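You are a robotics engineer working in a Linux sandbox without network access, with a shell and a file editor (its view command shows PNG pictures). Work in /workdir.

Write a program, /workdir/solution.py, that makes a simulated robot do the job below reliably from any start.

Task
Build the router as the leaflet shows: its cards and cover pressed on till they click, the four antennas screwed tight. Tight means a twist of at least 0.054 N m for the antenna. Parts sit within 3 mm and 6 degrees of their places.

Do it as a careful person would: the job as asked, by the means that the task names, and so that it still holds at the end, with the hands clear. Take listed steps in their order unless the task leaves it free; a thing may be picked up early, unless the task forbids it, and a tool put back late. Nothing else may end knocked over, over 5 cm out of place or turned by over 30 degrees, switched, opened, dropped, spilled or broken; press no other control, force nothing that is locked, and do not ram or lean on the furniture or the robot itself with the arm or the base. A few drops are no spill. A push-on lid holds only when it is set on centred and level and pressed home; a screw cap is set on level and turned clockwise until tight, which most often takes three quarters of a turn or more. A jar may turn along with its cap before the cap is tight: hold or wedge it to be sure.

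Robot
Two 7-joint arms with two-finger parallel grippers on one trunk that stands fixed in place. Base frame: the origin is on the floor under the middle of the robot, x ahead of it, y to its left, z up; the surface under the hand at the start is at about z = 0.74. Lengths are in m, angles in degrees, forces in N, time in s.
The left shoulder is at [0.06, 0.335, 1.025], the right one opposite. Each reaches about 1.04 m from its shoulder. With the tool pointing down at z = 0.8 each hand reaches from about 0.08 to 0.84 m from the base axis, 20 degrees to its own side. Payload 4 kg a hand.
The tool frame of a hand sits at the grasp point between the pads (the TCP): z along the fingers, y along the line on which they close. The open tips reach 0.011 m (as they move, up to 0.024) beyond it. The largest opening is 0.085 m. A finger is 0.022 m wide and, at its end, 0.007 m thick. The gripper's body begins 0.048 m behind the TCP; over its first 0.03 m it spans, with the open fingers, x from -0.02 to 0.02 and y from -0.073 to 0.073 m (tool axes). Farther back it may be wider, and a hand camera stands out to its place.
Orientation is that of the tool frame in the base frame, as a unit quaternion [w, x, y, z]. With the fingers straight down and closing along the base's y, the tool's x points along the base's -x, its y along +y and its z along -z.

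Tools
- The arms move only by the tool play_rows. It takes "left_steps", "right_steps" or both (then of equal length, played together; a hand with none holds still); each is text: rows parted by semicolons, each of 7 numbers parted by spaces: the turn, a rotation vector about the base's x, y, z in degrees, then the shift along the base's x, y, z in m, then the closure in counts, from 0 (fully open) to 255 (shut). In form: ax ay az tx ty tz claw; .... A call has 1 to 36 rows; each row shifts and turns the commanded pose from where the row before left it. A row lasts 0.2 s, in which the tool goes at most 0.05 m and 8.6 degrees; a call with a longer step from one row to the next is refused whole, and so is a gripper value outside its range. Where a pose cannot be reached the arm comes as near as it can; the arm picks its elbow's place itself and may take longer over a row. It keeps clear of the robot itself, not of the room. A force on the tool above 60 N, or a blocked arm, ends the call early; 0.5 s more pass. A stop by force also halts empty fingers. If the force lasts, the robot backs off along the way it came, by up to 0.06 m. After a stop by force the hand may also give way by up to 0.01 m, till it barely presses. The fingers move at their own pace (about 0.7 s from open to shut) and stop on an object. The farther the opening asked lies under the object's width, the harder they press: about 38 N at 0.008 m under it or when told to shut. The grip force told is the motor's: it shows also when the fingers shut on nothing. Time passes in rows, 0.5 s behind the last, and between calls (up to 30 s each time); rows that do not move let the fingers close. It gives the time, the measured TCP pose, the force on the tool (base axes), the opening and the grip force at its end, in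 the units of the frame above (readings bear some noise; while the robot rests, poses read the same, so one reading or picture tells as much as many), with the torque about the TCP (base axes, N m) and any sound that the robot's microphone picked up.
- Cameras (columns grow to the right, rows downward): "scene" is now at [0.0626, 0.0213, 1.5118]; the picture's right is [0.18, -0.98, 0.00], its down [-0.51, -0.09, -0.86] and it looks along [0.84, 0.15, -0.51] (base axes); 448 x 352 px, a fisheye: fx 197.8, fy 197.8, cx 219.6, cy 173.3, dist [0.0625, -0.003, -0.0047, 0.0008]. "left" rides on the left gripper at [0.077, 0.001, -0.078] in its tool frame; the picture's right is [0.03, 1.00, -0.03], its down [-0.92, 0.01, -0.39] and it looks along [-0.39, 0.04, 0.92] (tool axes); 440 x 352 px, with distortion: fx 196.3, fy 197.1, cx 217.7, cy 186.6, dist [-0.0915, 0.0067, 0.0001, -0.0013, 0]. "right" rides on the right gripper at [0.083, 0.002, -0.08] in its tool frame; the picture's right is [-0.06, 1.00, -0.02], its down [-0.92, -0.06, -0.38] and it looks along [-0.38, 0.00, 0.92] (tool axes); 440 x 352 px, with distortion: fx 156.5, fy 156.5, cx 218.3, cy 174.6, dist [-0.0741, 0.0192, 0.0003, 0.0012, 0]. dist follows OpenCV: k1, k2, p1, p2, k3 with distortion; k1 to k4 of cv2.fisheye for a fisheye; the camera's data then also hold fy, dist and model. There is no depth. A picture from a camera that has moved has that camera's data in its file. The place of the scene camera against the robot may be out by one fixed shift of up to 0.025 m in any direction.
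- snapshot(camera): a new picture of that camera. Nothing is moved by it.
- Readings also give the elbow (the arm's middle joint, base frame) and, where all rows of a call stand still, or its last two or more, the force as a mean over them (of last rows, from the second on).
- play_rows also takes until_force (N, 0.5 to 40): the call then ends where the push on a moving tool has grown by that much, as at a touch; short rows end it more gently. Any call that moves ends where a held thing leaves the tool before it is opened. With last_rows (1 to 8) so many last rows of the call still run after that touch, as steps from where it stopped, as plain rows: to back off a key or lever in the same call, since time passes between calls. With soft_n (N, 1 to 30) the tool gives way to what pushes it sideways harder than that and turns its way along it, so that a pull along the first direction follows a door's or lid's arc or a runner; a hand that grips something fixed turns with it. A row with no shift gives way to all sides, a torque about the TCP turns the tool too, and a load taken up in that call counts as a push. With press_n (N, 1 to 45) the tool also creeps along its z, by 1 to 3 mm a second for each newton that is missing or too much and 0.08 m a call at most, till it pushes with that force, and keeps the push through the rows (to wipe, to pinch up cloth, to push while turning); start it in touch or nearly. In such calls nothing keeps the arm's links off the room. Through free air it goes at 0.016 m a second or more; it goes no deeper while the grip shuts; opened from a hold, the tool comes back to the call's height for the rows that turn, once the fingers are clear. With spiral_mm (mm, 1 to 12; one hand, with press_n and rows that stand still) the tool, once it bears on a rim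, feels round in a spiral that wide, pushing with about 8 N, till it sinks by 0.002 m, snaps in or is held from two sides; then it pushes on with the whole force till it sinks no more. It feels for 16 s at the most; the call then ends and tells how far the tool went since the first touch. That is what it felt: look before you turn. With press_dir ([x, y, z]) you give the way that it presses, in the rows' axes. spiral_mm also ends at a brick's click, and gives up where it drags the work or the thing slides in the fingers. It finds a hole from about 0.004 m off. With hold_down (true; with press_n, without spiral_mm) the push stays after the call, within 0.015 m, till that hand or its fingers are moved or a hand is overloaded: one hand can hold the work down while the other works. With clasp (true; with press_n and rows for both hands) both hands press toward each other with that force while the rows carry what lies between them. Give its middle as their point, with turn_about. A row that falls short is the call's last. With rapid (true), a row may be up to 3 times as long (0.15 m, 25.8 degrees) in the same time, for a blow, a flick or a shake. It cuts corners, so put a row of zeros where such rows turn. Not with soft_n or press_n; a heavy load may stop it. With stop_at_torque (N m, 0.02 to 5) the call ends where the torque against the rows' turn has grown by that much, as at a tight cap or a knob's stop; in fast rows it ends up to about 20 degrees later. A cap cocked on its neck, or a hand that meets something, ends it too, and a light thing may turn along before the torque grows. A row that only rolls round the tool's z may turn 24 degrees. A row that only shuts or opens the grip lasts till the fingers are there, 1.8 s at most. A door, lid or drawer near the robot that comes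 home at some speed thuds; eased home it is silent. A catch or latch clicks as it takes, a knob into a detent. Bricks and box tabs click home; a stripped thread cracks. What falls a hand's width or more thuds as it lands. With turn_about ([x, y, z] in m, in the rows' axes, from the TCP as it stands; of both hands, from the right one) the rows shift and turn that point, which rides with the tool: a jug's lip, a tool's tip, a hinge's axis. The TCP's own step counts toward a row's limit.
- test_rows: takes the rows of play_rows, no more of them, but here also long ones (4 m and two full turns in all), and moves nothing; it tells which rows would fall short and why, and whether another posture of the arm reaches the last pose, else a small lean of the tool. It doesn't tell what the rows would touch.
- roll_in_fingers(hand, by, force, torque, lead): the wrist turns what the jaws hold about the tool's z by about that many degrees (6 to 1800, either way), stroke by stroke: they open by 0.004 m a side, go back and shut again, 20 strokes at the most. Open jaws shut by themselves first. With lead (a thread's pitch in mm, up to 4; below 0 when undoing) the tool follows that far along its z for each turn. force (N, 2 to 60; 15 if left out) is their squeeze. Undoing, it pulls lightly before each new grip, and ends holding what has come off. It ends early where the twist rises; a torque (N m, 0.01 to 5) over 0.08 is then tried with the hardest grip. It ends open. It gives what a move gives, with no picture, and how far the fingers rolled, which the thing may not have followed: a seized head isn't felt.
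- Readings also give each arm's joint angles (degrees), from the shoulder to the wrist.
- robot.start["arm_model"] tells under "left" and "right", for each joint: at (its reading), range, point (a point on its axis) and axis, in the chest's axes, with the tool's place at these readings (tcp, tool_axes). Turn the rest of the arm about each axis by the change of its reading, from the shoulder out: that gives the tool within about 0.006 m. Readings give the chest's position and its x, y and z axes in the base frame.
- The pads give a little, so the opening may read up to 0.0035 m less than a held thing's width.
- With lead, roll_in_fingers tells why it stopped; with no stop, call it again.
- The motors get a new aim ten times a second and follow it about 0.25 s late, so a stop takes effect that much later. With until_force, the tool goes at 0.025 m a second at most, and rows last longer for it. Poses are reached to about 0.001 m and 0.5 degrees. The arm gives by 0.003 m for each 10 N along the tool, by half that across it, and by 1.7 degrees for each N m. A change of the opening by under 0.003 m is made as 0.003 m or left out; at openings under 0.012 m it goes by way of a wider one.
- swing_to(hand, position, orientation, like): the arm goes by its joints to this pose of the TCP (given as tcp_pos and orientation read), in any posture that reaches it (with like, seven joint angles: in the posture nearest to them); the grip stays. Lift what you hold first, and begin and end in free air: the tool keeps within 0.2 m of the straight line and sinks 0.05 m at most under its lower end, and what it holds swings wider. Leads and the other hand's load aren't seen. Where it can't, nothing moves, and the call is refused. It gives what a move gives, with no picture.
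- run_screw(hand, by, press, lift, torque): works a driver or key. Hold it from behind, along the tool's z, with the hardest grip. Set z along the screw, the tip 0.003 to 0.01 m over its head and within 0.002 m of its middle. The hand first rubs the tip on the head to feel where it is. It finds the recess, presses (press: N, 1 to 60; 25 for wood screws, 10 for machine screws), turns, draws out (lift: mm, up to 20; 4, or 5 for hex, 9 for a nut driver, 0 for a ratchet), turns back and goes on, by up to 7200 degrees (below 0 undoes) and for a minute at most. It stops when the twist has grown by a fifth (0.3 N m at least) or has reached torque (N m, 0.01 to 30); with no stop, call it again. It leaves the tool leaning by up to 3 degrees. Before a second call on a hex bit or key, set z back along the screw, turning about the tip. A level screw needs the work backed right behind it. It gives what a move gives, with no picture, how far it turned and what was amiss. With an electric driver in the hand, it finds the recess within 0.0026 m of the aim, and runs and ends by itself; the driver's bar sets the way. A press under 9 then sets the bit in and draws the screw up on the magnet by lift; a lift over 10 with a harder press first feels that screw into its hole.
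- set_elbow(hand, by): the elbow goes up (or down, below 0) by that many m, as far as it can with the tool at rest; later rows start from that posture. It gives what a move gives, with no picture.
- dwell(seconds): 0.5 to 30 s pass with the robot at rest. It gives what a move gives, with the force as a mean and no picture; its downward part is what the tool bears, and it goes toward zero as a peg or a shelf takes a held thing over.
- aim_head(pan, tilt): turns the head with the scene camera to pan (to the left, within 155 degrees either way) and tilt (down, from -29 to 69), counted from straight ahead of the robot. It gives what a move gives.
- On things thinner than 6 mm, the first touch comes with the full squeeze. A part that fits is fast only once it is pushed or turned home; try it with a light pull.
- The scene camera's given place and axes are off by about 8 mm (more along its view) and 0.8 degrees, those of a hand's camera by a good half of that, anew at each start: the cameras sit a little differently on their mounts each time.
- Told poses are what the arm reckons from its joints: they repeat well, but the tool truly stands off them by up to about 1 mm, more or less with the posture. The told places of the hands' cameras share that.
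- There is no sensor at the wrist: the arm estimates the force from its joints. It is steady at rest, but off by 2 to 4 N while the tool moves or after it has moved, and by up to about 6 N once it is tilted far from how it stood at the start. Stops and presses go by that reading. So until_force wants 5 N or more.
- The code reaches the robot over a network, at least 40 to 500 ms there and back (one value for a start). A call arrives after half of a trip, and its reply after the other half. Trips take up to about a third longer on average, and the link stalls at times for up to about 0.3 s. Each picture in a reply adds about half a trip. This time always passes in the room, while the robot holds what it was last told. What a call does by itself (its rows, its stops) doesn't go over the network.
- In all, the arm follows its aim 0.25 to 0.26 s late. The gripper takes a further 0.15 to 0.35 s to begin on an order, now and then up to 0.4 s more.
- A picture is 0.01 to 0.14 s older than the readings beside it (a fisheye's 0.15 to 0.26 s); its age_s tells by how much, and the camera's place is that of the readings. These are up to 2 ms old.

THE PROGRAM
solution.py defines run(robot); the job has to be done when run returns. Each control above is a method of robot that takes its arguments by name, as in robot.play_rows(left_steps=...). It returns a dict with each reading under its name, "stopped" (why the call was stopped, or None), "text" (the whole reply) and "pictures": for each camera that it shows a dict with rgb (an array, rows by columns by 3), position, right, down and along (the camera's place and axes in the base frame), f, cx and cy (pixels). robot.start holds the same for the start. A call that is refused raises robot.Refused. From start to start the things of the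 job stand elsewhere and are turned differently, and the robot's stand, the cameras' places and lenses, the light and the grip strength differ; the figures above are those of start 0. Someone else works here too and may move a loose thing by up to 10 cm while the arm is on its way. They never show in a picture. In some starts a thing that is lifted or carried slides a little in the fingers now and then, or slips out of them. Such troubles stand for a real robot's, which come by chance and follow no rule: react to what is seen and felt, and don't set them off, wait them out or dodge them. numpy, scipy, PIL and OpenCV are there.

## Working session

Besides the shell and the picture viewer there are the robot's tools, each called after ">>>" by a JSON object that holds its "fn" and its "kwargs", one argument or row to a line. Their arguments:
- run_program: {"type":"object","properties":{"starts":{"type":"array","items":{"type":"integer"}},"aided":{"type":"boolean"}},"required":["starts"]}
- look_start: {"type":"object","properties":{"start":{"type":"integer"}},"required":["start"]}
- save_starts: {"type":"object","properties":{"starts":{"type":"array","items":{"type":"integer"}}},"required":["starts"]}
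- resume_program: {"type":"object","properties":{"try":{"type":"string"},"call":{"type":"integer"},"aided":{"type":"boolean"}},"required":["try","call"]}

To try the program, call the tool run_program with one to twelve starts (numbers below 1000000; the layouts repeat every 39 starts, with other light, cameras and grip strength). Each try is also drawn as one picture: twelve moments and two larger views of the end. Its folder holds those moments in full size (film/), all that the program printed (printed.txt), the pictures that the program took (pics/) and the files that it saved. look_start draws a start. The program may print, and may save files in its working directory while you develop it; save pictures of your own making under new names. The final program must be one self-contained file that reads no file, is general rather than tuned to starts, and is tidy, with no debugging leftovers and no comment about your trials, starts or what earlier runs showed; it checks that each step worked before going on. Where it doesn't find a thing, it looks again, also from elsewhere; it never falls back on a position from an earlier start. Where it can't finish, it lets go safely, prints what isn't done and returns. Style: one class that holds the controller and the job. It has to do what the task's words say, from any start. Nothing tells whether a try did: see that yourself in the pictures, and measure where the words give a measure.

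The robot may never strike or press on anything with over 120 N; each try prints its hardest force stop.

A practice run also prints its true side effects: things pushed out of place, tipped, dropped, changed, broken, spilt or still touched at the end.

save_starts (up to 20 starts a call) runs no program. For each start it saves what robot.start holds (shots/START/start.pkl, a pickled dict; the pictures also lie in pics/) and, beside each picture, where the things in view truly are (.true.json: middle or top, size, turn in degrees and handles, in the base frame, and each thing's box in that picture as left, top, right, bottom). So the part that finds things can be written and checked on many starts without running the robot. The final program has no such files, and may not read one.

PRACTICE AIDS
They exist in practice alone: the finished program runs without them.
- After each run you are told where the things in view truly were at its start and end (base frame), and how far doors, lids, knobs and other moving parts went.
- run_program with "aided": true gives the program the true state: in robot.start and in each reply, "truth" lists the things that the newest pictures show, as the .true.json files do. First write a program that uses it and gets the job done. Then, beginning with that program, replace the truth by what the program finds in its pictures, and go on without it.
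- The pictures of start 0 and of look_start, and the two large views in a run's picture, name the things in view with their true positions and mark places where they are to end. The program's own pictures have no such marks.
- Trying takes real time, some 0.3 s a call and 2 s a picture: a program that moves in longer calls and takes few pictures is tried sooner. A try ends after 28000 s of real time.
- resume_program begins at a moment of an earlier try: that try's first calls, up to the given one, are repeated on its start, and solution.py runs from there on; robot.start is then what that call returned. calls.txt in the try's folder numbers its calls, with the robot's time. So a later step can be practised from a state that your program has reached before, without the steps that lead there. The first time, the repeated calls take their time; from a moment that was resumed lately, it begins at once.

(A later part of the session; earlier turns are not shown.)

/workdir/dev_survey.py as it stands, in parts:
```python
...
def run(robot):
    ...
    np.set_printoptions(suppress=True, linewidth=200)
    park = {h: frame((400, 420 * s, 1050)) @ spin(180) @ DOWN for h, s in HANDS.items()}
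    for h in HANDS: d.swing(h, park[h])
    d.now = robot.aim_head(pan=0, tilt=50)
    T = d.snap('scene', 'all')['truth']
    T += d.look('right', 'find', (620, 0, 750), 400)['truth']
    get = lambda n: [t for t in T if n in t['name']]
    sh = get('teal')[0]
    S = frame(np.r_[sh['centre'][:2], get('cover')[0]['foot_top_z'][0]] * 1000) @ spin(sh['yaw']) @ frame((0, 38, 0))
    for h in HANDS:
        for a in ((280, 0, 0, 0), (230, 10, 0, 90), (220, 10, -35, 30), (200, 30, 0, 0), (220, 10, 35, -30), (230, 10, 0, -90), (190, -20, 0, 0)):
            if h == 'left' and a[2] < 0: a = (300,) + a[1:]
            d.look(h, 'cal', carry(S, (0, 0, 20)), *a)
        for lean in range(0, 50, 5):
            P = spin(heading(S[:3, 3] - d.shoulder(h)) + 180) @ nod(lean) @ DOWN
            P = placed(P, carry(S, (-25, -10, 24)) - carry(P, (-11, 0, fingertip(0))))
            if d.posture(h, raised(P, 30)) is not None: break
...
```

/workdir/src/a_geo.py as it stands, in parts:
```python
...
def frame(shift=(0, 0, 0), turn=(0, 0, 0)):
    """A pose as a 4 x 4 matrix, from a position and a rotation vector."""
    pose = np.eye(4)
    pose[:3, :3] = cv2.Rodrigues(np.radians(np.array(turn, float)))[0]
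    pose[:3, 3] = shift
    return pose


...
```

>>> {"fn": "run_program", "kwargs": {
  "starts": [0,14,9],
  "aided": true
}}

```text
start 0: the program ran to its end; ended at 147 s after 93 calls; force stops 0; side effects: none; picture: runs/010_start0/film.png
truly, at the start (base frame, m): main board middle [0.517, -0.246, 0.76], turned -96.0 degrees; copper heat sink middle [0.763, -0.149, 0.755], turned 64.0 degrees; small heat sink middle [0.669, -0.172, 0.754], turned -71.0 degrees; small heat sink middle [0.619, -0.167, 0.754], turned -113.0 degrees; cooling fan middle [0.624, -0.293, 0.753], turned 164.0 degrees; backup battery middle [0.569, -0.395, 0.748], turned -179.0 degrees; light guide middle [0.819, -0.201, 0.749], turned -74.0 degrees; blue radio card middle [0.784, -0.302, 0.751], turned 2.0 degrees; red radio card middle [0.806, -0.372, 0.744], turned -63.0 degrees; yellow radio card middle [0.714, -0.321, 0.751], turned 145.0 degrees; router cover middle [0.602, 0.322, 0.761], turned -95.0 degrees; antenna middle [0.759, 0.402, 0.812], turned -69.0 degrees; antenna middle [0.759, 0.273, 0.812], turned -144.0 degrees; antenna middle [0.75, 0.23, 0.812], turned -93.0 degrees; teal router board middle [0.653, 0.05, 0.75], turned -93.0 degrees; router shell middle [0.69, 0.049, 0.759], turned -93.0 degrees
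truly, at the end (base frame, m): main board middle [0.517, -0.246, 0.76], turned -96.0 degrees; copper heat sink middle [0.763, -0.149, 0.755], turned 64.0 degrees; small heat sink middle [0.669, -0.172, 0.754], turned -71.0 degrees; small heat sink middle [0.619, -0.167, 0.754], turned -113.0 degrees; cooling fan middle [0.624, -0.293, 0.753], turned 164.0 degrees; backup battery middle [0.569, -0.395, 0.748], turned -179.0 degrees; light guide middle [0.819, -0.201, 0.749], turned -74.0 degrees; blue radio card middle [0.784, -0.302, 0.751], turned 2.0 degrees; red radio card middle [0.806, -0.372, 0.744], turned -63.0 degrees; yellow radio card middle [0.714, -0.321, 0.751], turned 145.0 degrees; router cover middle [0.602, 0.322, 0.761], turned -95.0 degrees; antenna middle [0.759, 0.402, 0.812], turned -69.0 degrees; antenna middle [0.739, 0.36, 0.812], turned 148.0 degrees; antenna middle [0.759, 0.273, 0.812], turned -144.0 degrees; antenna middle [0.75, 0.23, 0.812], turned -93.0 degrees
touch right 10 True [-23.7 -10.2   8.3] [-0.1, 0.0, 1.4] [0.815, 0.315, 0.02]
touch left 0 True [-26.   -8.3   8.5] [-0.4, -0.2, 0.5] [0.815, 0.315, 0.02]
[{'name': 'router leaflet', 'centre': [0.957, 0.08, 0.867], 'size': [0.403, 0.185, 0.255], 'yaw': -100.0, 'tilt': 0, 'foot_top_z': [0.74, 0.994]}]
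wall 131.9598798751831 147.0

start 14: the program ran to its end; ended at 141 s after 93 calls; force stops 0; side effects: none; picture: runs/010_start14/film.png
truly, at the start (base frame, m): main board middle [0.573, -0.175, 0.769], turned 79.0 degrees; copper heat sink middle [0.744, -0.066, 0.764], turned 47.0 degrees; small heat sink middle [0.769, -0.211, 0.762], turned -145.0 degrees; small heat sink middle [0.875, -0.28, 0.755], turned -39.0 degrees; cooling fan middle [0.716, -0.269, 0.761], turned -89.0 degrees; backup battery middle [0.777, -0.266, 0.764], turned 92.0 degrees; light guide middle [0.688, -0.228, 0.765], turned -21.0 degrees; blue radio card middle [0.504, 0.047, 0.757], turned -60.0 degrees; red radio card middle [0.684, -0.068, 0.759], turned 27.0 degrees; yellow radio card middle [0.746, -0.166, 0.759], turned 65.0 degrees; router cover middle [0.594, 0.382, 0.77], turned -89.0 degrees; antenna middle [0.731, 0.385, 0.822], turned -168.0 degrees; antenna middle [0.755, 0.304, 0.822], turned -87.0 degrees; teal router board middle [0.675, 0.111, 0.758], turned -87.0 degrees; router shell middle [0.713, 0.113, 0.768], turned -87.0 degrees
truly, at the end (base frame, m): main board middle [0.573, -0.175, 0.769], turned 79.0 degrees; copper heat sink middle [0.744, -0.066, 0.764], turned 47.0 degrees; small heat sink middle [0.769, -0.211, 0.762], turned -145.0 degrees; small heat sink middle [0.875, -0.28, 0.755], turned -39.0 degrees; cooling fan middle [0.716, -0.269, 0.761], turned -89.0 degrees; backup battery middle [0.777, -0.266, 0.764], turned 92.0 degrees; light guide middle [0.688, -0.228, 0.765], turned -21.0 degrees; blue radio card middle [0.504, 0.047, 0.757], turned -60.0 degrees; red radio card middle [0.684, -0.068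, 0.759], turned 27.0 degrees; yellow radio card middle [0.746, -0.166, 0.759], turned 65.0 degrees; router cover middle [0.594, 0.382, 0.77], turned -89.0 degrees; antenna middle [0.759, 0.466, 0.822], turned 10.0 degrees; antenna middle [0.734, 0.433, 0.822], turned -170.0 degrees; antenna middle [0.731, 0.385, 0.822], turned -168.0 degrees; antenna middle [0.755, 0.304, 0.822], turned -87.0 degrees
touch right 20 True [-26.4  -9.    9.4] [-0.2, -0.8, 1.6] [0.835, 0.323, 0.021]
touch left 0 True [-27.1 -10.8   9.1] [0.7, 0.1, 1.6] [0.835, 0.323, 0.021]
[{'name': 'router leaflet', 'centre': [0.976, 0.184, 0.876], 'size': [0.407, 0.187, 0.257], 'yaw': -94.0, 'tilt': 0, 'foot_top_z': [0.748, 1.005]}]
wall 128.07675790786743 140.5

start 9: the program crashed; ended at 20 s after 6 calls; force stops 0; side effects: none; picture: runs/010_start9/film.png
truly, at the start (base frame, m): main board middle [0.491, -0.232, 0.767], turned -93.0 degrees; copper heat sink middle [0.501, -0.356, 0.761], turned -129.0 degrees; small heat sink middle [0.601, -0.108, 0.76], turned 89.0 degrees; small heat sink middle [0.708, -0.226, 0.76], turned -41.0 degrees; cooling fan middle [0.598, -0.333, 0.758], turned -67.0 degrees; backup battery middle [0.694, -0.346, 0.761], turned -92.0 degrees; light guide middle [0.682, -0.099, 0.762], turned 151.0 degrees; blue radio card middle [0.578, -0.214, 0.757], turned 109.0 degrees; red radio card middle [0.735, -0.247, 0.757], turned -46.0 degrees; yellow radio card middle [0.676, -0.297, 0.757], turned 84.0 degrees; router cover middle [0.482, 0.332, 0.767], turned -89.0 degrees; antenna middle [0.613, 0.45, 0.819], turned -20.0 degrees; antenna middle [0.643, 0.391, 0.819], turned 86.0 degrees; antenna middle [0.622, 0.294, 0.819],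 turned -77.0 degrees; antenna middle [0.644, 0.253, 0.819], turned -87.0 degrees; teal router board middle [0.563, 0.058, 0.755], turned -87.0 degrees
truly, at the end (base frame, m): main board middle [0.491, -0.232, 0.767], turned -93.0 degrees; copper heat sink middle [0.501, -0.356, 0.761], turned -129.0 degrees; small heat sink middle [0.601, -0.108, 0.76], turned 89.0 degrees; small heat sink middle [0.708, -0.226, 0.76], turned -41.0 degrees; cooling fan middle [0.598, -0.333, 0.758], turned -67.0 degrees; backup battery middle [0.694, -0.346, 0.761], turned -92.0 degrees; light guide middle [0.682, -0.099, 0.762], turned 151.0 degrees; blue radio card middle [0.578, -0.214, 0.757], turned 109.0 degrees; red radio card middle [0.735, -0.247, 0.757], turned -46.0 degrees; yellow radio card middle [0.676, -0.297, 0.757], turned 84.0 degrees; router cover middle [0.482, 0.332, 0.767], turned -89.0 degrees; antenna middle [0.613, 0.45, 0.819], turned -20.0 degrees; antenna middle [0.643, 0.391, 0.819], turned 86.0 degrees; antenna middle [0.622, 0.294, 0.819], turned -77.0 degrees; antenna middle [0.644, 0.253, 0.819], turned -87.0 degrees; router shell middle [0.601, 0.06, 0.765], turned -87.0 degrees
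Traceback (most recent call last):
  File "solution.py", line 175, in run
    sh = get('teal')[0]
         ~~~~~~~~~~~^^^
IndexError: list index out of range
```

```bash
cd /workdir && cat runs/010_start14/moves.txt; tail -16 runs/010_start9/moves.txt
```

```text
find 19.2 [31. 30.  0. 66. -0. 71.  0.] [ 22.  31. -16.  67.  10.  71.  -6.] 0.9 0.1 None
cal 21.4 [34. 56.  0. 34. -0. 77.  0.] [ 30.  56. -14.  36.  12.  76.  -4.] 0.8 0.1 None
cal 25.1 [ 23.  63.   0.  31. -17.  73. 106.] [ 15.  65. -35.  33.  17.  72.  96.] 0.3 0.1 None
cal 28.6 [51. 56.  0. 57. 39. 59. -1.] [53. 55.  6. 59. 34. 57.  1.] 1.7 0.1 None
cal 31.4 [34. 46.  0. 83. -0. 20.  0.] [ 30.  46.  -8.  84.  15.  20. -12.] 1.0 0.2 None
cal 34.1 [ 18.  56.   0.  58. -39.  59.   1.] [  6.  59. -29.  58.  -9.  52. -14.] 1.4 0.2 None
cal 37.7 [  45.   63.    0.   32.   17.   73. -106.] [  49.   61.   14.   35.    3.   70. -102.] 2.0 0.2 None
cal 41.4 [34. 66.  0. 27. -0. 79.  0.] [32. 65. -8. 29.  7. 78. -2.] 2.0 0.1 None
up 51.0 [34. 57.  0. 25. -0. 85.  0.] [32. 56. -8. 28.  7. 84. -2.] 0.9 0.2 None
sweep 53.6 [15. 51.  0. 51. -0. 64.  0.] [13. 51. -5. 53.  4. 63. -2.] 0.2 0.2 None
sweep 55.5 [ 2. 49.  0. 57. -0. 61.  0.] [ 1. 48. -2. 58.  2. 61. -0.] 0.1 0.1 None
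sweep 57.7 [  2.  25.   0. 102.  -0.  40.   0.] [ -1.  24.  -3. 103.   2.  40.  -1.] 0.4 0.2 None
sweep 59.6 [19. 27.  0. 98. -0. 42.  0.] [13. 27. -8. 98.  6. 42. -4.] 0.7 0.1 None
sweep 61.8 [37. 34.  0. 85. -0. 48.  0.] [ 30.  34. -12.  86.  10.  48.  -7.] 0.5 0.2 None
top small heat sink 65.1 [ 4. 67.  0. 39. -0. 62.  0.] [ 2. 66. -3. 40.  3. 61. -1.] 1.2 0.2 None
top cooling fan 67.1 [ 6. 45.  0. 87. -0. 35.  0.] [ 2. 45. -5. 87.  6. 35. -4.] 0.5 0.1 None
top backup battery 68.7 [ 5. 51.  0. 71. -0. 44.  0.] [ 2. 51. -5. 72.  6. 44. -3.] 0.5 0.3 None
top light guide 70.4 [ 9. 42.  0. 92. -0. 33.  0.] [ 6. 42. -6. 92.  7. 33. -5.] 0.4 0.2 None
top small heat sink 72.2 [10. 51.  0. 72. -0. 44.  0.] [ 7. 51. -5. 73.  6. 44. -4.] 0.6 0.1 None
top main board 74.5 [ 17.  28.   0. 110.  -0.  29.   0.] [ 11.  28.  -8. 110.   7.  29.  -6.] 0.5 0.3 None
top yellow radio card 76.7 [14. 50.  0. 75. -0. 42.  0.] [10. 50. -6. 76.  7. 41. -4.] 1.2 0.2 None
top red radio card 78.4 [23. 47.  0. 82. -0. 38.  0.] [18. 47. -7. 83.  8. 38. -6.] 0.6 0.1 None
top copper heat sink 80.0 [21. 53.  0. 67. -0. 46.  0.] [18. 53. -7. 68.  8. 46. -4.] 1.1 0.3 None
top blue radio card 82.5 [ 40.  38.   0. 103.  -0.  26.   0.] [ 34.  38.  -8. 104.  12.  26. -10.] 0.5 0.0 None
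cal 90.0 [19. 39.  0. 69.  0. 59. -0.] [ 13.  39. -11.  70.   9.  60.  -5.] 0.7 0.6 None
cal 93.8 [  31.   51.    0.   54.   16.   68. -108.] [ 37.  51.  18.  56.   0.  66. -99.] 0.9 0.4 None
cal 97.3 [ -6.  40.   0.  79. -41.  59.  11.] [-21.  43. -27.  78. -19.  54.  -2.] 1.7 0.5 None
cal 100.1 [19. 37.  0. 97.  0. 21. -0.] [15. 37. -5. 97.  8. 21. -6.] 1.2 0.4 None
cal 102.8 [ 39.  44.   0.  84.  46.  50. -16.] [47. 44. 15. 86. 34. 44. -7.] 1.8 0.3 None
cal 106.3 [  7.  51.   0.  56. -16.  67. 109.] [ -6.  54. -32.  56.  12.  66.  94.] 2.1 0.2 None
cal 110.3 [19. 62.  0. 35. -0. 87. -0.] [17. 61. -5. 37.  4. 87. -1.] 2.1 0.4 None
up 120.3 [19. 37.  0. 65.  0. 65. -0.] [15. 37. -6. 66.  4. 64. -2.] 0.4 0.4 None
cover 122.8 [-5. 16.  0. 99.  0. 52. -0.] [-5. 16.  1. 99. -1. 52.  1.] 0.4 0.2 None
cover 124.6 [ -5.  18.   0. 119.   0.  22.  -1.] [ -6.  18.   0. 120.  -2.  21.   2.] 0.6 0.4 None
ant 126.5 [ -5.  19.   0. 106.   0.  20.  -1.] [ -6.  19.   0. 107.  -2.  20.   3.] 0.5 0.4 None
ant 128.7 [ 22.  28.   0. 104.  63.  42. -71.] [ 52.  33.  46. 106.  28.  25. -42.] 0.8 0.3 None
ant 131.9 [-31.  28.   0. 104. -63.  42.  70.] [-62.  36. -45. 103. -26.  26.  42.] 1.1 0.3 None
ant 134.0 [-5. 37.  0. 61.  0. 69. -0.] [-10.  37. -10.  62.   7.  68.  -4.] 0.7 0.4 None
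leaf 136.8 [13. 49.  0. 61.  0. 24. -0.] [ 8. 49. -8. 62. 13. 23. -8.] 1.6 0.5 None
find 19.9 [30. 30.  0. 66. -0. 71.  0.] [ 21.  30. -16.  67.   9.  71.  -5.] 0.7 0.2 None
```

```bash
cd /workdir && python3 - <<'E'
s=open('dev_survey.py').read()
s=s.replace("sh = get('teal')[0]","sh = (get('shell') + get('teal'))[0]").replace("frame((0, 38, 0))","frame((0, 38 * ('teal' in sh['name']), 0))")
open('dev_survey.py','w').write(s)
E
cat src/a_geo.py dev_survey.py > solution.py; rm -rf runs/009_* runs/010_start9
```

```text
(no output)
```

>>> {"fn": "run_program", "kwargs": {
  "starts": [1,2,3,4,5,6,7,8,9,10,11,12],
  "aided": true
}}

```text
start 1: the program ran to its end; ended at 136 s after 93 calls; force stops 0; side effects: none; picture: runs/011_start1/film.png
truly, at the start (base frame, m): main board middle [0.42, -0.16, 0.767], turned -91.0 degrees; copper heat sink middle [0.632, -0.158, 0.765], turned 168.0 degrees; small heat sink middle [0.546, -0.275, 0.764], turned 12.0 degrees; small heat sink middle [0.484, -0.334, 0.764], turned 128.0 degrees; cooling fan middle [0.729, -0.296, 0.762], turned -4.0 degrees; backup battery middle [0.63, -0.315, 0.766], turned -132.0 degrees; light guide middle [0.711, -0.206, 0.766], turned 56.0 degrees; blue radio card middle [0.553, -0.166, 0.761], turned -131.0 degrees; red radio card middle [0.422, -0.321, 0.761], turned 125.0 degrees; yellow radio card middle [0.575, -0.338, 0.761], turned -99.0 degrees; router cover middle [0.49, 0.328, 0.772], turned -90.0 degrees; antenna middle [0.635, 0.414, 0.825], turned -68.0 degrees; antenna middle [0.626, 0.356, 0.825], turned -47.0 degrees; antenna middle [0.636, 0.289, 0.825], turned 46.0 degrees; antenna middle [0.656, 0.243, 0.825], turned -88.0 degrees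; router shell middle [0.608, 0.044, 0.769], turned -88.0 degrees
truly, at the end (base frame, m): main board middle [0.42, -0.16, 0.767], turned -91.0 degrees; copper heat sink middle [0.62, -0.236, 0.765], turned 169.0 degrees; small heat sink middle [0.546, -0.275, 0.764], turned 12.0 degrees; small heat sink middle [0.484, -0.334, 0.764], turned 128.0 degrees; cooling fan middle [0.729, -0.296, 0.762], turned -4.0 degrees; backup battery middle [0.63, -0.315, 0.766], turned -132.0 degrees; light guide middle [0.711, -0.206, 0.766], turned 56.0 degrees; blue radio card middle [0.553, -0.166, 0.761], turned -131.0 degrees; red radio card middle [0.422, -0.321, 0.761], turned 125.0 degrees; yellow radio card middle [0.575, -0.338, 0.761], turned -99.0 degrees; router cover middle [0.49, 0.328, 0.772], turned -90.0 degrees; antenna middle [0.635, 0.414, 0.825], turned -68.0 degrees; antenna middle [0.626, 0.356, 0.825], turned -47.0 degrees; antenna middle [0.636, 0.289, 0.825], turned 46.0 degrees; antenna middle [0.656, 0.243, 0.825], turned -88.0 degrees
touch right 0 True [-25.1 -10.    9.3] [-0.3, -1.3, 1.5] [0.247, 0.158, 0.026]
touch left 0 True [-25.5 -10.6   8.9] [-0.4, -0.5, -0.8] [0.247, 0.158, 0.026]
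[{'name': 'router leaflet', 'centre': [0.86, 0.154, 0.879], 'size': [0.413, 0.189, 0.261], 'yaw': -86.0, 'tilt': 0, 'foot_top_z': [0.748, 1.009]}]
wall 146.14982342720032 136.1

start 2: the program ran to its end; ended at 158 s after 93 calls; force stops 0; side effects: none; picture: runs/011_start2/film.png
truly, at the start (base frame, m): main board middle [0.511, -0.354, 0.759], turned -92.0 degrees; copper heat sink middle [0.694, -0.248, 0.753], turned 54.0 degrees; small heat sink middle [0.445, -0.218, 0.751], turned -103.0 degrees; small heat sink middle [0.736, -0.433, 0.751], turned 91.0 degrees; cooling fan middle [0.586, -0.439, 0.75], turned -28.0 degrees; backup battery middle [0.647, -0.462, 0.753], turned -120.0 degrees; light guide middle [0.761, -0.28, 0.746], turned 94.0 degrees; blue radio card middle [0.507, -0.487, 0.745], turned 167.0 degrees; red radio card middle [0.591, -0.212, 0.748], turned 162.0 degrees; yellow radio card middle [0.744, -0.486, 0.746], turned -140.0 degrees; router cover middle [0.537, 0.234, 0.759], turned -94.0 degrees; antenna middle [0.67, 0.321, 0.812], turned -21.0 degrees; antenna middle [0.674, 0.26, 0.812], turned -137.0 degrees; antenna middle [0.681, 0.174, 0.812], turned 114.0 degrees; antenna middle [0.693, 0.14, 0.812], turned -92.0 degrees; teal router board middle [0.594, -0.049, 0.747], turned -92.0 degrees
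truly, at the end (base frame, m): main board middle [0.511, -0.354, 0.759], turned -92.0 degrees; copper heat sink middle [0.694, -0.248, 0.753], turned 54.0 degrees; small heat sink middle [0.445, -0.218, 0.751], turned -103.0 degrees; small heat sink middle [0.736, -0.433, 0.751], turned 91.0 degrees; cooling fan middle [0.586, -0.439, 0.75], turned -28.0 degrees; backup battery middle [0.647, -0.462, 0.753], turned -120.0 degrees; light guide middle [0.761, -0.28, 0.746], turned 94.0 degrees; blue radio card middle [0.507, -0.487, 0.745], turned 167.0 degrees; red radio card middle [0.591, -0.212, 0.748], turned 162.0 degrees; yellow radio card middle [0.744, -0.486, 0.746], turned -140.0 degrees; router cover middle [0.537, 0.234, 0.759], turned -94.0 degrees; antenna middle [0.67, 0.321, 0.812], turned -21.0 degrees; antenna middle [0.674, 0.26, 0.812], turned -137.0 degrees; antenna middle [0.681, 0.174, 0.812], turned 114.0 degrees; antenna middle [0.693, 0.14, 0.812], turned -92.0 degrees
touch right 0 True [-25.4 -10.1   9. ] [0.5, -2.4, 0.3] [0.241, 0.155, 0.025]
touch left 0 True [-24.7 -10.1   7.9] [2.1, 0.5, 3.1] [0.241, 0.155, 0.025]
[{'name': 'router leaflet', 'centre': [0.888, -0.057, 0.859], 'size': [0.389, 0.178, 0.245], 'yaw': -92.0, 'tilt': 0, 'foot_top_z': [0.736, 0.982]}]
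wall 158.63257026672363 157.6

start 3: the program ran to its end; ended at 150 s after 93 calls; force stops 0; side effects: none; picture: runs/011_start3/film.png
truly, at the start (base frame, m): main board middle [0.43, -0.366, 0.76], turned 92.0 degrees; copper heat sink middle [0.625, -0.321, 0.758], turned -165.0 degrees; small heat sink middle [0.724, -0.426, 0.757], turned -61.0 degrees; small heat sink middle [0.55, -0.418, 0.757], turned -171.0 degrees; cooling fan middle [0.594, -0.365, 0.755], turned 145.0 degrees; backup battery middle [0.752, -0.353, 0.757], turned 17.0 degrees; light guide middle [0.736, -0.298, 0.759], turned 70.0 degrees; blue radio card middle [0.587, -0.283, 0.754], turned -60.0 degrees; red radio card middle [0.41, -0.131, 0.754], turned -52.0 degrees; yellow radio card middle [0.393, -0.071, 0.75], turned 15.0 degrees; router cover middle [0.49, 0.269, 0.764], turned -90.0 degrees; antenna middle [0.667, 0.355, 0.817], turned 176.0 degrees; antenna middle [0.623, 0.299, 0.817], turned 62.0 degrees; antenna middle [0.643, 0.275, 0.817], turned -163.0 degrees; antenna middle [0.652, 0.187, 0.817], turned -88.0 degrees; teal router board middle [0.568, -0.008, 0.752], turned -88.0 degrees
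truly, at the end (base frame, m): main board middle [0.43, -0.366, 0.76], turned 92.0 degrees; copper heat sink middle [0.625, -0.321, 0.758], turned -165.0 degrees; small heat sink middle [0.724, -0.426, 0.757], turned -61.0 degrees; small heat sink middle [0.55, -0.418, 0.757], turned -171.0 degrees; cooling fan middle [0.594, -0.365, 0.755], turned 145.0 degrees; backup battery middle [0.752, -0.353, 0.756], turned 17.0 degrees; light guide middle [0.736, -0.298, 0.759], turned 70.0 degrees; blue radio card middle [0.587, -0.283, 0.754], turned -60.0 degrees; red radio card middle [0.41, -0.131, 0.754], turned -52.0 degrees; yellow radio card middle [0.393, -0.071, 0.75], turned 15.0 degrees; router cover middle [0.49, 0.269, 0.764], turned -90.0 degrees; antenna middle [0.667, 0.355, 0.817], turned 176.0 degrees; antenna middle [0.623, 0.299, 0.817], turned 62.0 degrees; antenna middle [0.643, 0.275, 0.817], turned -163.0 degrees; antenna middle [0.652, 0.187, 0.817], turned -88.0 degrees
touch right 0 True [-23.3  -9.1   8.6] [-1.9, 1.0, 3.1] [0.241, 0.154, 0.025]
touch left 0 True [-25.   -9.4   8.9] [1.4, -0.1, 0.1] [0.241, 0.154, 0.025]
[{'name': 'router leaflet', 'centre': [0.888, -0.07, 0.865], 'size': [0.389, 0.178, 0.246], 'yaw': -86.0, 'tilt': 0, 'foot_top_z': [0.742, 0.987]}]
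wall 145.11965823173523 149.9

start 4: the program ran to its end; ended at 163 s after 93 calls; force stops 0; side effects: none; picture: runs/011_start4/film.png
truly, at the start (base frame, m): main board middle [0.49, -0.289, 0.76], turned -86.0 degrees; copper heat sink middle [0.64, -0.293, 0.754], turned -68.0 degrees; small heat sink middle [0.731, -0.25, 0.753], turned -111.0 degrees; small heat sink middle [0.732, -0.181, 0.753], turned 113.0 degrees; cooling fan middle [0.619, -0.347, 0.751], turned -102.0 degrees; backup battery middle [0.748, -0.364, 0.755], turned 90.0 degrees; light guide middle [0.695, -0.224, 0.755], turned 109.0 degrees; blue radio card middle [0.623, -0.232, 0.75], turned -109.0 degrees; red radio card middle [0.409, -0.126, 0.747], turned 122.0 degrees; yellow radio card middle [0.614, -0.403, 0.742], turned -18.0 degrees; router cover middle [0.485, 0.313, 0.76], turned -88.0 degrees; antenna middle [0.612, 0.413, 0.813], turned -165.0 degrees; antenna middle [0.63, 0.383, 0.813], turned -78.0 degrees; antenna middle [0.621, 0.31, 0.813], turned -127.0 degrees; antenna middle [0.649, 0.238, 0.813], turned -86.0 degrees; teal router board middle [0.574, 0.042, 0.749], turned -86.0 degrees
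truly, at the end (base frame, m): main board middle [0.49, -0.289, 0.76], turned -86.0 degrees; copper heat sink middle [0.64, -0.293, 0.754], turned -68.0 degrees; small heat sink middle [0.731, -0.25, 0.753], turned -111.0 degrees; small heat sink middle [0.732, -0.181, 0.753], turned 113.0 degrees; cooling fan middle [0.619, -0.347, 0.751], turned -102.0 degrees; backup battery middle [0.748, -0.364, 0.755], turned 90.0 degrees; light guide middle [0.695, -0.224, 0.755], turned 109.0 degrees; blue radio card middle [0.623, -0.232, 0.75], turned -109.0 degrees; red radio card middle [0.409, -0.126, 0.747], turned 122.0 degrees; yellow radio card middle [0.614, -0.403, 0.742], turned -18.0 degrees; router cover middle [0.485, 0.313, 0.76], turned -88.0 degrees; antenna middle [0.612, 0.413, 0.813], turned -165.0 degrees; antenna middle [0.63, 0.383, 0.813], turned -78.0 degrees; antenna middle [0.621, 0.31, 0.813], turned -127.0 degrees; antenna middle [0.649, 0.238, 0.813], turned -86.0 degrees
touch right 0 True [-25.4 -10.9   8.1] [0.0, 0.5, -0.2] [0.239, 0.153, 0.025]
touch left 0 True [-24.3  -8.4   8.8] [0.8, 0.1, 2.4] [0.239, 0.153, 0.025]
[{'name': 'router leaflet', 'centre': [0.852, 0.056, 0.863], 'size': [0.396, 0.182, 0.25], 'yaw': -83.0, 'tilt': 0, 'foot_top_z': [0.738, 0.988]}]
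wall 159.93585395812988 162.7

start 5: the program ran to its end; ended at 136 s after 93 calls; force stops 0; side effects: none; picture: runs/011_start5/film.png
truly, at the start (base frame, m): main board middle [0.416, -0.317, 0.768], turned 87.0 degrees; copper heat sink middle [0.61, -0.104, 0.765], turned -53.0 degrees; small heat sink middle [0.501, -0.342, 0.764], turned -146.0 degrees; small heat sink middle [0.679, -0.119, 0.764], turned 79.0 degrees; cooling fan middle [0.638, -0.258, 0.762], turned 21.0 degrees; backup battery middle [0.697, -0.304, 0.766], turned 86.0 degrees; light guide middle [0.677, -0.169, 0.766], turned 81.0 degrees; blue radio card middle [0.607, -0.186, 0.761], turned 66.0 degrees; red radio card middle [0.701, -0.199, 0.761], turned 88.0 degrees; yellow radio card middle [0.55, -0.316, 0.761], turned 160.0 degrees; router cover middle [0.43, 0.322, 0.771], turned -86.0 degrees; antenna middle [0.563, 0.439, 0.822], turned -54.0 degrees; antenna middle [0.579, 0.399, 0.822], turned -26.0 degrees; antenna middle [0.569, 0.29, 0.822], turned -103.0 degrees; antenna middle [0.593, 0.254, 0.822], turned -84.0 degrees; teal router board middle [0.524, 0.059, 0.76], turned -84.0 degrees
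truly, at the end (base frame, m): main board middle [0.416, -0.317, 0.768], turned 87.0 degrees; copper heat sink middle [0.61, -0.104, 0.765], turned -53.0 degrees; small heat sink middle [0.501, -0.342, 0.764], turned -146.0 degrees; small heat sink middle [0.679, -0.119, 0.764], turned 79.0 degrees; cooling fan middle [0.638, -0.258, 0.762], turned 21.0 degrees; backup battery middle [0.697, -0.304, 0.766], turned 86.0 degrees; light guide middle [0.677, -0.169, 0.766], turned 81.0 degrees; blue radio card middle [0.607, -0.186, 0.761], turned 66.0 degrees; red radio card middle [0.701, -0.199, 0.761], turned 88.0 degrees; yellow radio card middle [0.55, -0.316, 0.761], turned 160.0 degrees; router cover middle [0.43, 0.322, 0.771], turned -86.0 degrees; antenna middle [0.563, 0.439, 0.822], turned -54.0 degrees; antenna middle [0.579, 0.399, 0.822], turned -26.0 degrees; antenna middle [0.569, 0.29, 0.822], turned -103.0 degrees; antenna middle [0.593, 0.254, 0.822], turned -84.0 degrees
touch right 0 True [-26.4  -9.9   8.7] [0.0, -0.3, 3.4] [0.234, 0.15, 0.024]
touch left 0 True [-26.6 -11.3   8.5] [0.6, -0.2, 0.4] [0.234, 0.15, 0.024]
[{'name': 'router leaflet', 'centre': [0.839, 0.066, 0.874], 'size': [0.394, 0.181, 0.249], 'yaw': -77.0, 'tilt': 0, 'foot_top_z': [0.749, 0.998]}]
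wall 142.7765176296234 135.7

start 6: the program ran to its end; ended at 162 s after 93 calls; force stops 0; side effects: none; picture: runs/011_start6/film.png
truly, at the start (base frame, m): main board middle [0.463, -0.302, 0.761], turned 93.0 degrees; copper heat sink middle [0.665, -0.241, 0.758], turned 82.0 degrees; small heat sink middle [0.69, -0.399, 0.756], turned 82.0 degrees; small heat sink middle [0.523, -0.425, 0.756], turned -176.0 degrees; cooling fan middle [0.661, -0.358, 0.755], turned -65.0 degrees; backup battery middle [0.791, -0.42, 0.751], turned 146.0 degrees; light guide middle [0.74, -0.249, 0.759], turned 156.0 degrees; blue radio card middle [0.579, -0.253, 0.754], turned 29.0 degrees; red radio card middle [0.401, -0.038, 0.75], turned 39.0 degrees; yellow radio card middle [0.621, -0.394, 0.754], turned -51.0 degrees; router cover middle [0.488, 0.248, 0.764], turned -87.0 degrees; antenna middle [0.612, 0.363, 0.814], turned 123.0 degrees; antenna middle [0.624, 0.309, 0.814], turned 167.0 degrees; antenna middle [0.638, 0.255, 0.814], turned -114.0 degrees; antenna middle [0.648, 0.177, 0.814], turned -85.0 degrees; teal router board middle [0.577, -0.015, 0.752], turned -85.0 degrees
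truly, at the end (base frame, m): main board middle [0.463, -0.302, 0.761], turned 93.0 degrees; copper heat sink middle [0.665, -0.241, 0.758], turned 82.0 degrees; small heat sink middle [0.69, -0.399, 0.756], turned 82.0 degrees; small heat sink middle [0.523, -0.425, 0.756], turned -176.0 degrees; cooling fan middle [0.661, -0.358, 0.755], turned -65.0 degrees; backup battery middle [0.791, -0.42, 0.751], turned 146.0 degrees; light guide middle [0.74, -0.249, 0.759], turned 156.0 degrees; blue radio card middle [0.579, -0.253, 0.754], turned 29.0 degrees; red radio card middle [0.401, -0.038, 0.75], turned 39.0 degrees; yellow radio card middle [0.621, -0.394, 0.754], turned -51.0 degrees; router cover middle [0.488, 0.248, 0.764], turned -87.0 degrees; antenna middle [0.612, 0.363, 0.814], turned 123.0 degrees; antenna middle [0.624, 0.309, 0.814], turned 167.0 degrees; antenna middle [0.638, 0.255, 0.814], turned -114.0 degrees; antenna middle [0.648, 0.177, 0.814], turned -85.0 degrees
touch right 0 True [-24.9  -9.4   8.7] [-1.2, 1.4, -0.7] [0.232, 0.149, 0.024]
touch left 0 True [-24.9  -9.9   8.8] [-0.4, -0.3, 0.5] [0.232, 0.149, 0.024]
[{'name': 'router leaflet', 'centre': [0.851, 0.008, 0.866], 'size': [0.393, 0.18, 0.248], 'yaw': -86.0, 'tilt': 0, 'foot_top_z': [0.742, 0.99]}]
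wall 152.25161838531494 161.5

start 7: the program ran to its end; ended at 159 s after 93 calls; force stops 0; side effects: none; picture: runs/011_start7/film.png
truly, at the start (base frame, m): main board middle [0.486, -0.33, 0.753], turned 92.0 degrees; copper heat sink middle [0.68, -0.293, 0.747], turned -57.0 degrees; small heat sink middle [0.764, -0.373, 0.738], turned 149.0 degrees; small heat sink middle [0.745, -0.469, 0.742], turned -153.0 degrees; cooling fan middle [0.61, -0.34, 0.745], turned 157.0 degrees; backup battery middle [0.68, -0.441, 0.748], turned 93.0 degrees; light guide middle [0.638, -0.219, 0.748], turned -63.0 degrees; blue radio card middle [0.566, -0.289, 0.743], turned -80.0 degrees; red radio card middle [0.565, -0.233, 0.743], turned 172.0 degrees; yellow radio card middle [0.592, -0.433, 0.743], turned 175.0 degrees; router cover middle [0.5, 0.214, 0.753], turned -90.0 degrees; antenna middle [0.635, 0.29, 0.804], turned -31.0 degrees; antenna middle [0.639, 0.262, 0.804], turned -15.0 degrees; antenna middle [0.64, 0.185, 0.804], turned -172.0 degrees; antenna middle [0.656, 0.135, 0.804], turned -88.0 degrees; router shell middle [0.612, -0.051, 0.751], turned -88.0 degrees
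truly, at the end (base frame, m): main board middle [0.486, -0.33, 0.753], turned 92.0 degrees; copper heat sink middle [0.68, -0.293, 0.747], turned -57.0 degrees; small heat sink middle [0.764, -0.373, 0.738], turned 149.0 degrees; small heat sink middle [0.745, -0.469, 0.742], turned -153.0 degrees; cooling fan middle [0.61, -0.34, 0.745], turned 157.0 degrees; backup battery middle [0.68, -0.441, 0.748], turned 93.0 degrees; light guide middle [0.638, -0.219, 0.748], turned -63.0 degrees; blue radio card middle [0.566, -0.289, 0.743], turned -80.0 degrees; red radio card middle [0.565, -0.233, 0.743], turned 172.0 degrees; yellow radio card middle [0.592, -0.433, 0.743], turned 175.0 degrees; router cover middle [0.5, 0.214, 0.753], turned -90.0 degrees; antenna middle [0.635, 0.29, 0.804], turned -31.0 degrees; antenna middle [0.639, 0.262, 0.804], turned -15.0 degrees; antenna middle [0.64, 0.185, 0.804], turned -172.0 degrees; antenna middle [0.656, 0.135, 0.804], turned -88.0 degrees
touch right 0 True [-25.  -10.6   8.3] [-0.5, -1.5, -1.3] [0.232, 0.149, 0.024]
touch left 0 True [-24.  -10.1   8.3] [-0.4, 0.1, 1.9] [0.232, 0.149, 0.024]
[{'name': 'router leaflet', 'centre': [0.891, 0.011, 0.855], 'size': [0.392, 0.18, 0.248], 'yaw': -90.0, 'tilt': 0, 'foot_top_z': [0.731, 0.979]}]
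wall 155.72589802742004 158.8

start 8: the program ran to its end; ended at 145 s after 93 calls; force stops 0; side effects: none; picture: runs/011_start8/film.png
truly, at the start (base frame, m): main board middle [0.566, -0.426, 0.764], turned 153.0 degrees; copper heat sink middle [0.714, -0.179, 0.765], turned 25.0 degrees; small heat sink middle [0.785, -0.302, 0.764], turned -160.0 degrees; small heat sink middle [0.851, -0.229, 0.756], turned -92.0 degrees; cooling fan middle [0.646, -0.367, 0.762], turned 171.0 degrees; backup battery middle [0.723, -0.266, 0.766], turned -64.0 degrees; light guide middle [0.558, -0.268, 0.766], turned 69.0 degrees; blue radio card middle [0.894, -0.278, 0.753], turned 163.0 degrees; red radio card middle [0.552, -0.211, 0.761], turned 16.0 degrees; yellow radio card middle [0.665, -0.3, 0.761], turned -18.0 degrees; router cover middle [0.549, 0.26, 0.772], turned -88.0 degrees; antenna middle [0.707, 0.346, 0.823], turned -29.0 degrees; antenna middle [0.687, 0.281, 0.823], turned -129.0 degrees; antenna middle [0.682, 0.254, 0.823], turned -169.0 degrees; antenna middle [0.711, 0.185, 0.823], turned -86.0 degrees; teal router board middle [0.634, -0.01, 0.76], turned -86.0 degrees
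truly, at the end (base frame, m): main board middle [0.566, -0.426, 0.764], turned 153.0 degrees; copper heat sink middle [0.714, -0.179, 0.765], turned 25.0 degrees; small heat sink middle [0.785, -0.302, 0.764], turned -160.0 degrees; small heat sink middle [0.851, -0.229, 0.756], turned -92.0 degrees; cooling fan middle [0.646, -0.367, 0.762], turned 171.0 degrees; backup battery middle [0.723, -0.266, 0.766], turned -64.0 degrees; light guide middle [0.558, -0.268, 0.766], turned 69.0 degrees; blue radio card middle [0.894, -0.278, 0.753], turned 163.0 degrees; red radio card middle [0.552, -0.211, 0.761], turned 16.0 degrees; yellow radio card middle [0.665, -0.3, 0.761], turned -18.0 degrees; router cover middle [0.549, 0.26, 0.772], turned -88.0 degrees; antenna middle [0.707, 0.346, 0.823], turned -29.0 degrees; antenna middle [0.687, 0.281, 0.823], turned -129.0 degrees; antenna middle [0.682, 0.254, 0.823], turned -169.0 degrees; antenna middle [0.711, 0.185, 0.823], turned -86.0 degrees
touch right 0 False [-26.3  -9.6   7.1] [-0.5, -0.5, 5.9] [0.836, 0.323, 0.021]
touch left 0 False [-24.9  -9.9   7.5] [-1.5, 0.7, 4.3] [0.836, 0.323, 0.021]
[{'name': 'router leaflet', 'centre': [0.912, 0.009, 0.876], 'size': [0.402, 0.184, 0.254], 'yaw': -86.0, 'tilt': 0, 'foot_top_z': [0.749, 1.003]}]
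wall 139.2450089454651 145.2

start 9: the program ran to its end; ended at 163 s after 93 calls; force stops 0; side effects: none; picture: runs/011_start9/film.png
truly, at the start (base frame, m): main board middle [0.491, -0.232, 0.767], turned -93.0 degrees; copper heat sink middle [0.501, -0.356, 0.761], turned -129.0 degrees; small heat sink middle [0.601, -0.108, 0.76], turned 89.0 degrees; small heat sink middle [0.708, -0.226, 0.76], turned -41.0 degrees; cooling fan middle [0.598, -0.333, 0.758], turned -67.0 degrees; backup battery middle [0.694, -0.346, 0.761], turned -92.0 degrees; light guide middle [0.682, -0.099, 0.762], turned 151.0 degrees; blue radio card middle [0.578, -0.214, 0.757], turned 109.0 degrees; red radio card middle [0.735, -0.247, 0.757], turned -46.0 degrees; yellow radio card middle [0.676, -0.297, 0.757], turned 84.0 degrees; router cover middle [0.482, 0.332, 0.767], turned -89.0 degrees; antenna middle [0.613, 0.45, 0.819], turned -20.0 degrees; antenna middle [0.643, 0.391, 0.819], turned 86.0 degrees; antenna middle [0.622, 0.294, 0.819], turned -77.0 degrees; antenna middle [0.644, 0.253, 0.819], turned -87.0 degrees; teal router board middle [0.563, 0.058, 0.755], turned -87.0 degrees
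truly, at the end (base frame, m): main board middle [0.491, -0.232, 0.767], turned -93.0 degrees; copper heat sink middle [0.501, -0.356, 0.761], turned -129.0 degrees; small heat sink middle [0.601, -0.108, 0.76], turned 89.0 degrees; small heat sink middle [0.708, -0.226, 0.76], turned -41.0 degrees; cooling fan middle [0.598, -0.333, 0.758], turned -67.0 degrees; backup battery middle [0.694, -0.346, 0.761], turned -92.0 degrees; light guide middle [0.682, -0.099, 0.762], turned 151.0 degrees; blue radio card middle [0.578, -0.214, 0.757], turned 109.0 degrees; red radio card middle [0.735, -0.247, 0.757], turned -46.0 degrees; yellow radio card middle [0.676, -0.297, 0.757], turned 84.0 degrees; router cover middle [0.482, 0.332, 0.767], turned -89.0 degrees; antenna middle [0.613, 0.45, 0.819], turned -20.0 degrees; antenna middle [0.643, 0.391, 0.819], turned 86.0 degrees; antenna middle [0.622, 0.294, 0.819], turned -77.0 degrees; antenna middle [0.644, 0.253, 0.819], turned -87.0 degrees
touch right 0 True [-25.7  -9.4   9.1] [-1.3, -0.8, 0.3] [0.239, 0.153, 0.025]
touch left 0 True [-25.7  -9.2   9.6] [3.0, 0.7, 0.6] [0.239, 0.153, 0.025]
[{'name': 'router leaflet', 'centre': [0.872, 0.043, 0.876], 'size': [0.416, 0.191, 0.262], 'yaw': -94.0, 'tilt': 0, 'foot_top_z': [0.745, 1.007]}]
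wall 158.84119129180908 162.0

start 10: the program ran to its end; ended at 169 s after 93 calls; force stops 0; side effects: none; picture: runs/011_start10/film.png
truly, at the start (base frame, m): main board middle [0.5, -0.295, 0.757], turned 48.0 degrees; copper heat sink middle [0.59, -0.169, 0.751], turned -34.0 degrees; small heat sink middle [0.737, -0.309, 0.75], turned 45.0 degrees; small heat sink middle [0.614, -0.458, 0.742], turned 20.0 degrees; cooling fan middle [0.589, -0.392, 0.749], turned 118.0 degrees; backup battery middle [0.711, -0.365, 0.752], turned 112.0 degrees; light guide middle [0.712, -0.266, 0.752], turned 24.0 degrees; blue radio card middle [0.61, -0.307, 0.747], turned -57.0 degrees; red radio card middle [0.674, -0.335, 0.747], turned 111.0 degrees; yellow radio card middle [0.677, -0.221, 0.747], turned -90.0 degrees; router cover middle [0.53, 0.256, 0.757], turned -92.0 degrees; antenna middle [0.659, 0.356, 0.808], turned 150.0 degrees; antenna middle [0.677, 0.308, 0.808], turned -37.0 degrees; antenna middle [0.687, 0.211, 0.808], turned 149.0 degrees; antenna middle [0.686, 0.172, 0.808], turned -90.0 degrees; teal router board middle [0.598, -0.015, 0.746], turned -90.0 degrees
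truly, at the end (base frame, m): main board middle [0.5, -0.295, 0.757], turned 48.0 degrees; copper heat sink middle [0.59, -0.169, 0.751], turned -34.0 degrees; small heat sink middle [0.737, -0.309, 0.75], turned 45.0 degrees; small heat sink middle [0.614, -0.458, 0.742], turned 20.0 degrees; cooling fan middle [0.589, -0.392, 0.749], turned 118.0 degrees; backup battery middle [0.711, -0.365, 0.752], turned 112.0 degrees; light guide middle [0.712, -0.266, 0.752], turned 24.0 degrees; blue radio card middle [0.61, -0.307, 0.747], turned -57.0 degrees; red radio card middle [0.674, -0.335, 0.747], turned 111.0 degrees; yellow radio card middle [0.677, -0.221, 0.747], turned -90.0 degrees; router cover middle [0.53, 0.256, 0.757], turned -92.0 degrees; antenna middle [0.659, 0.356, 0.808], turned 150.0 degrees; antenna middle [0.677, 0.308, 0.808], turned -37.0 degrees; antenna middle [0.687, 0.211, 0.808], turned 149.0 degrees; antenna middle [0.686, 0.172, 0.808], turned -90.0 degrees
touch right 0 True [-25.6 -10.3   7.8] [-1.4, -0.2, 2.9] [0.234, 0.15, 0.024]
touch left 0 False [-24.7  -9.4   8.2] [-2.1, 1.4, 5.5] [0.234, 0.15, 0.024]
[{'name': 'router leaflet', 'centre': [0.882, 0.093, 0.859], 'size': [0.391, 0.179, 0.247], 'yaw': -87.0, 'tilt': 0, 'foot_top_z': [0.735, 0.982]}]
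wall 166.43776154518127 168.2

start 11: the program ran to its end; ended at 150 s after 93 calls; force stops 0; side effects: none; picture: runs/011_start11/film.png
truly, at the start (base frame, m): main board middle [0.452, -0.215, 0.754], turned -91.0 degrees; copper heat sink middle [0.641, -0.116, 0.751], turned 30.0 degrees; small heat sink middle [0.484, -0.379, 0.742], turned 7.0 degrees; small heat sink middle [0.658, -0.351, 0.742], turned -9.0 degrees; cooling fan middle [0.635, -0.274, 0.749], turned -115.0 degrees; backup battery middle [0.779, -0.278, 0.75], turned 94.0 degrees; light guide middle [0.662, -0.178, 0.752], turned 92.0 degrees; blue radio card middle [0.565, -0.276, 0.747], turned 16.0 degrees; red radio card middle [0.559, -0.096, 0.747], turned -4.0 degrees; yellow radio card middle [0.738, -0.159, 0.747], turned -163.0 degrees; router cover middle [0.475, 0.346, 0.758], turned -86.0 degrees; antenna middle [0.604, 0.449, 0.809], turned 162.0 degrees; antenna middle [0.608, 0.394, 0.809], turned 171.0 degrees; antenna middle [0.624, 0.35, 0.809], turned -134.0 degrees; antenna middle [0.639, 0.277, 0.809], turned -84.0 degrees; teal router board middle [0.57, 0.08, 0.746], turned -84.0 degrees
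truly, at the end (base frame, m): main board middle [0.452, -0.215, 0.754], turned -91.0 degrees; copper heat sink middle [0.641, -0.116, 0.751], turned 30.0 degrees; small heat sink middle [0.484, -0.379, 0.742], turned 7.0 degrees; small heat sink middle [0.658, -0.351, 0.742], turned -9.0 degrees; cooling fan middle [0.635, -0.274, 0.749], turned -115.0 degrees; backup battery middle [0.779, -0.278, 0.75], turned 94.0 degrees; light guide middle [0.662, -0.178, 0.752], turned 92.0 degrees; blue radio card middle [0.565, -0.276, 0.747], turned 16.0 degrees; red radio card middle [0.559, -0.096, 0.747], turned -4.0 degrees; yellow radio card middle [0.738, -0.159, 0.747], turned -163.0 degrees; router cover middle [0.475, 0.346, 0.758], turned -86.0 degrees; antenna middle [0.604, 0.449, 0.809], turned 162.0 degrees; antenna middle [0.608, 0.394, 0.809], turned 171.0 degrees; antenna middle [0.624, 0.35, 0.809], turned -134.0 degrees; antenna middle [0.639, 0.277, 0.809], turned -84.0 degrees
touch right 0 True [-24.3  -9.2   8.6] [-1.0, 2.4, 1.7] [0.237, 0.151, 0.025]
touch left 0 True [-24.5 -10.8   8.4] [0.9, 0.4, 1.5] [0.237, 0.151, 0.025]
[{'name': 'router leaflet', 'centre': [0.881, 0.032, 0.868], 'size': [0.419, 0.192, 0.265], 'yaw': -87.0, 'tilt': 0, 'foot_top_z': [0.735, 1.0]}]
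wall 145.12017345428467 150.1

start 12: the program ran to its end; ended at 158 s after 93 calls; force stops 0; side effects: none; picture: runs/011_start12/film.png
truly, at the start (base frame, m): main board middle [0.533, -0.284, 0.764], turned -167.0 degrees; copper heat sink middle [0.703, -0.158, 0.76], turned 101.0 degrees; small heat sink middle [0.426, -0.252, 0.751], turned -80.0 degrees; small heat sink middle [0.657, -0.372, 0.759], turned 89.0 degrees; cooling fan middle [0.678, -0.303, 0.757], turned 131.0 degrees; backup battery middle [0.729, -0.343, 0.761], turned 131.0 degrees; light guide middle [0.75, -0.2, 0.761], turned 84.0 degrees; blue radio card middle [0.73, -0.409, 0.756], turned 109.0 degrees; red radio card middle [0.657, -0.409, 0.756], turned 159.0 degrees; yellow radio card middle [0.611, -0.349, 0.756], turned -83.0 degrees; router cover middle [0.564, 0.289, 0.766], turned -95.0 degrees; antenna middle [0.742, 0.363, 0.818], turned -168.0 degrees; antenna middle [0.737, 0.292, 0.818], turned 4.0 degrees; antenna middle [0.719, 0.232, 0.818], turned 104.0 degrees; antenna middle [0.716, 0.193, 0.818], turned -93.0 degrees; teal router board middle [0.615, 0.009, 0.755], turned -93.0 degrees
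truly, at the end (base frame, m): main board middle [0.533, -0.284, 0.764], turned -167.0 degrees; copper heat sink middle [0.703, -0.158, 0.76], turned 101.0 degrees; small heat sink middle [0.426, -0.252, 0.751], turned -80.0 degrees; small heat sink middle [0.657, -0.372, 0.759], turned 89.0 degrees; cooling fan middle [0.678, -0.303, 0.757], turned 131.0 degrees; backup battery middle [0.729, -0.343, 0.761], turned 131.0 degrees; light guide middle [0.75, -0.2, 0.761], turned 84.0 degrees; blue radio card middle [0.73, -0.409, 0.756], turned 109.0 degrees; red radio card middle [0.657, -0.409, 0.756], turned 159.0 degrees; yellow radio card middle [0.611, -0.349, 0.756], turned -83.0 degrees; router cover middle [0.564, 0.289, 0.766], turned -95.0 degrees; antenna middle [0.742, 0.363, 0.818], turned -168.0 degrees; antenna middle [0.738, 0.292, 0.818], turned 4.0 degrees; antenna middle [0.719, 0.232, 0.818], turned 104.0 degrees; antenna middle [0.716, 0.193, 0.818], turned -93.0 degrees
touch right 0 True [-27.3  -9.3   8.9] [0.0, -0.8, 0.8] [0.238, 0.153, 0.025]
touch left 0 True [-25.8 -10.6   8.6] [0.6, 1.1, 1.6] [0.238, 0.153, 0.025]
[{'name': 'router leaflet', 'centre': [0.915, 0.12, 0.872], 'size': [0.404, 0.185, 0.255], 'yaw': -97.0, 'tilt': 0, 'foot_top_z': [0.744, 0.999]}]
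wall 154.70792841911316 157.5
```

```bash
cd /workdir && ls runs && cat runs/011*/moves.txt | awk '$(NF-2)>3 || $NF!="None"' | head -20; df -h . | tail -1; du -sh runs
```

```text
002_start0
003_start5
004_start5
005_start9
006_start9
007_start9
008_start9
010_start0
010_start14
011_start1
011_start10
011_start11
011_start12
011_start2
011_start3
011_start4
011_start5
011_start6
011_start7
011_start8
011_start9
cal 44.8 [30. 65.  0. 28. -0. 94. -0.] [ 27.  65. -12.  29.  11.  94.  -4.] 3.1 0.1 None
/dev/vda        252G  2.0G   80G   3% /
559M	runs
```

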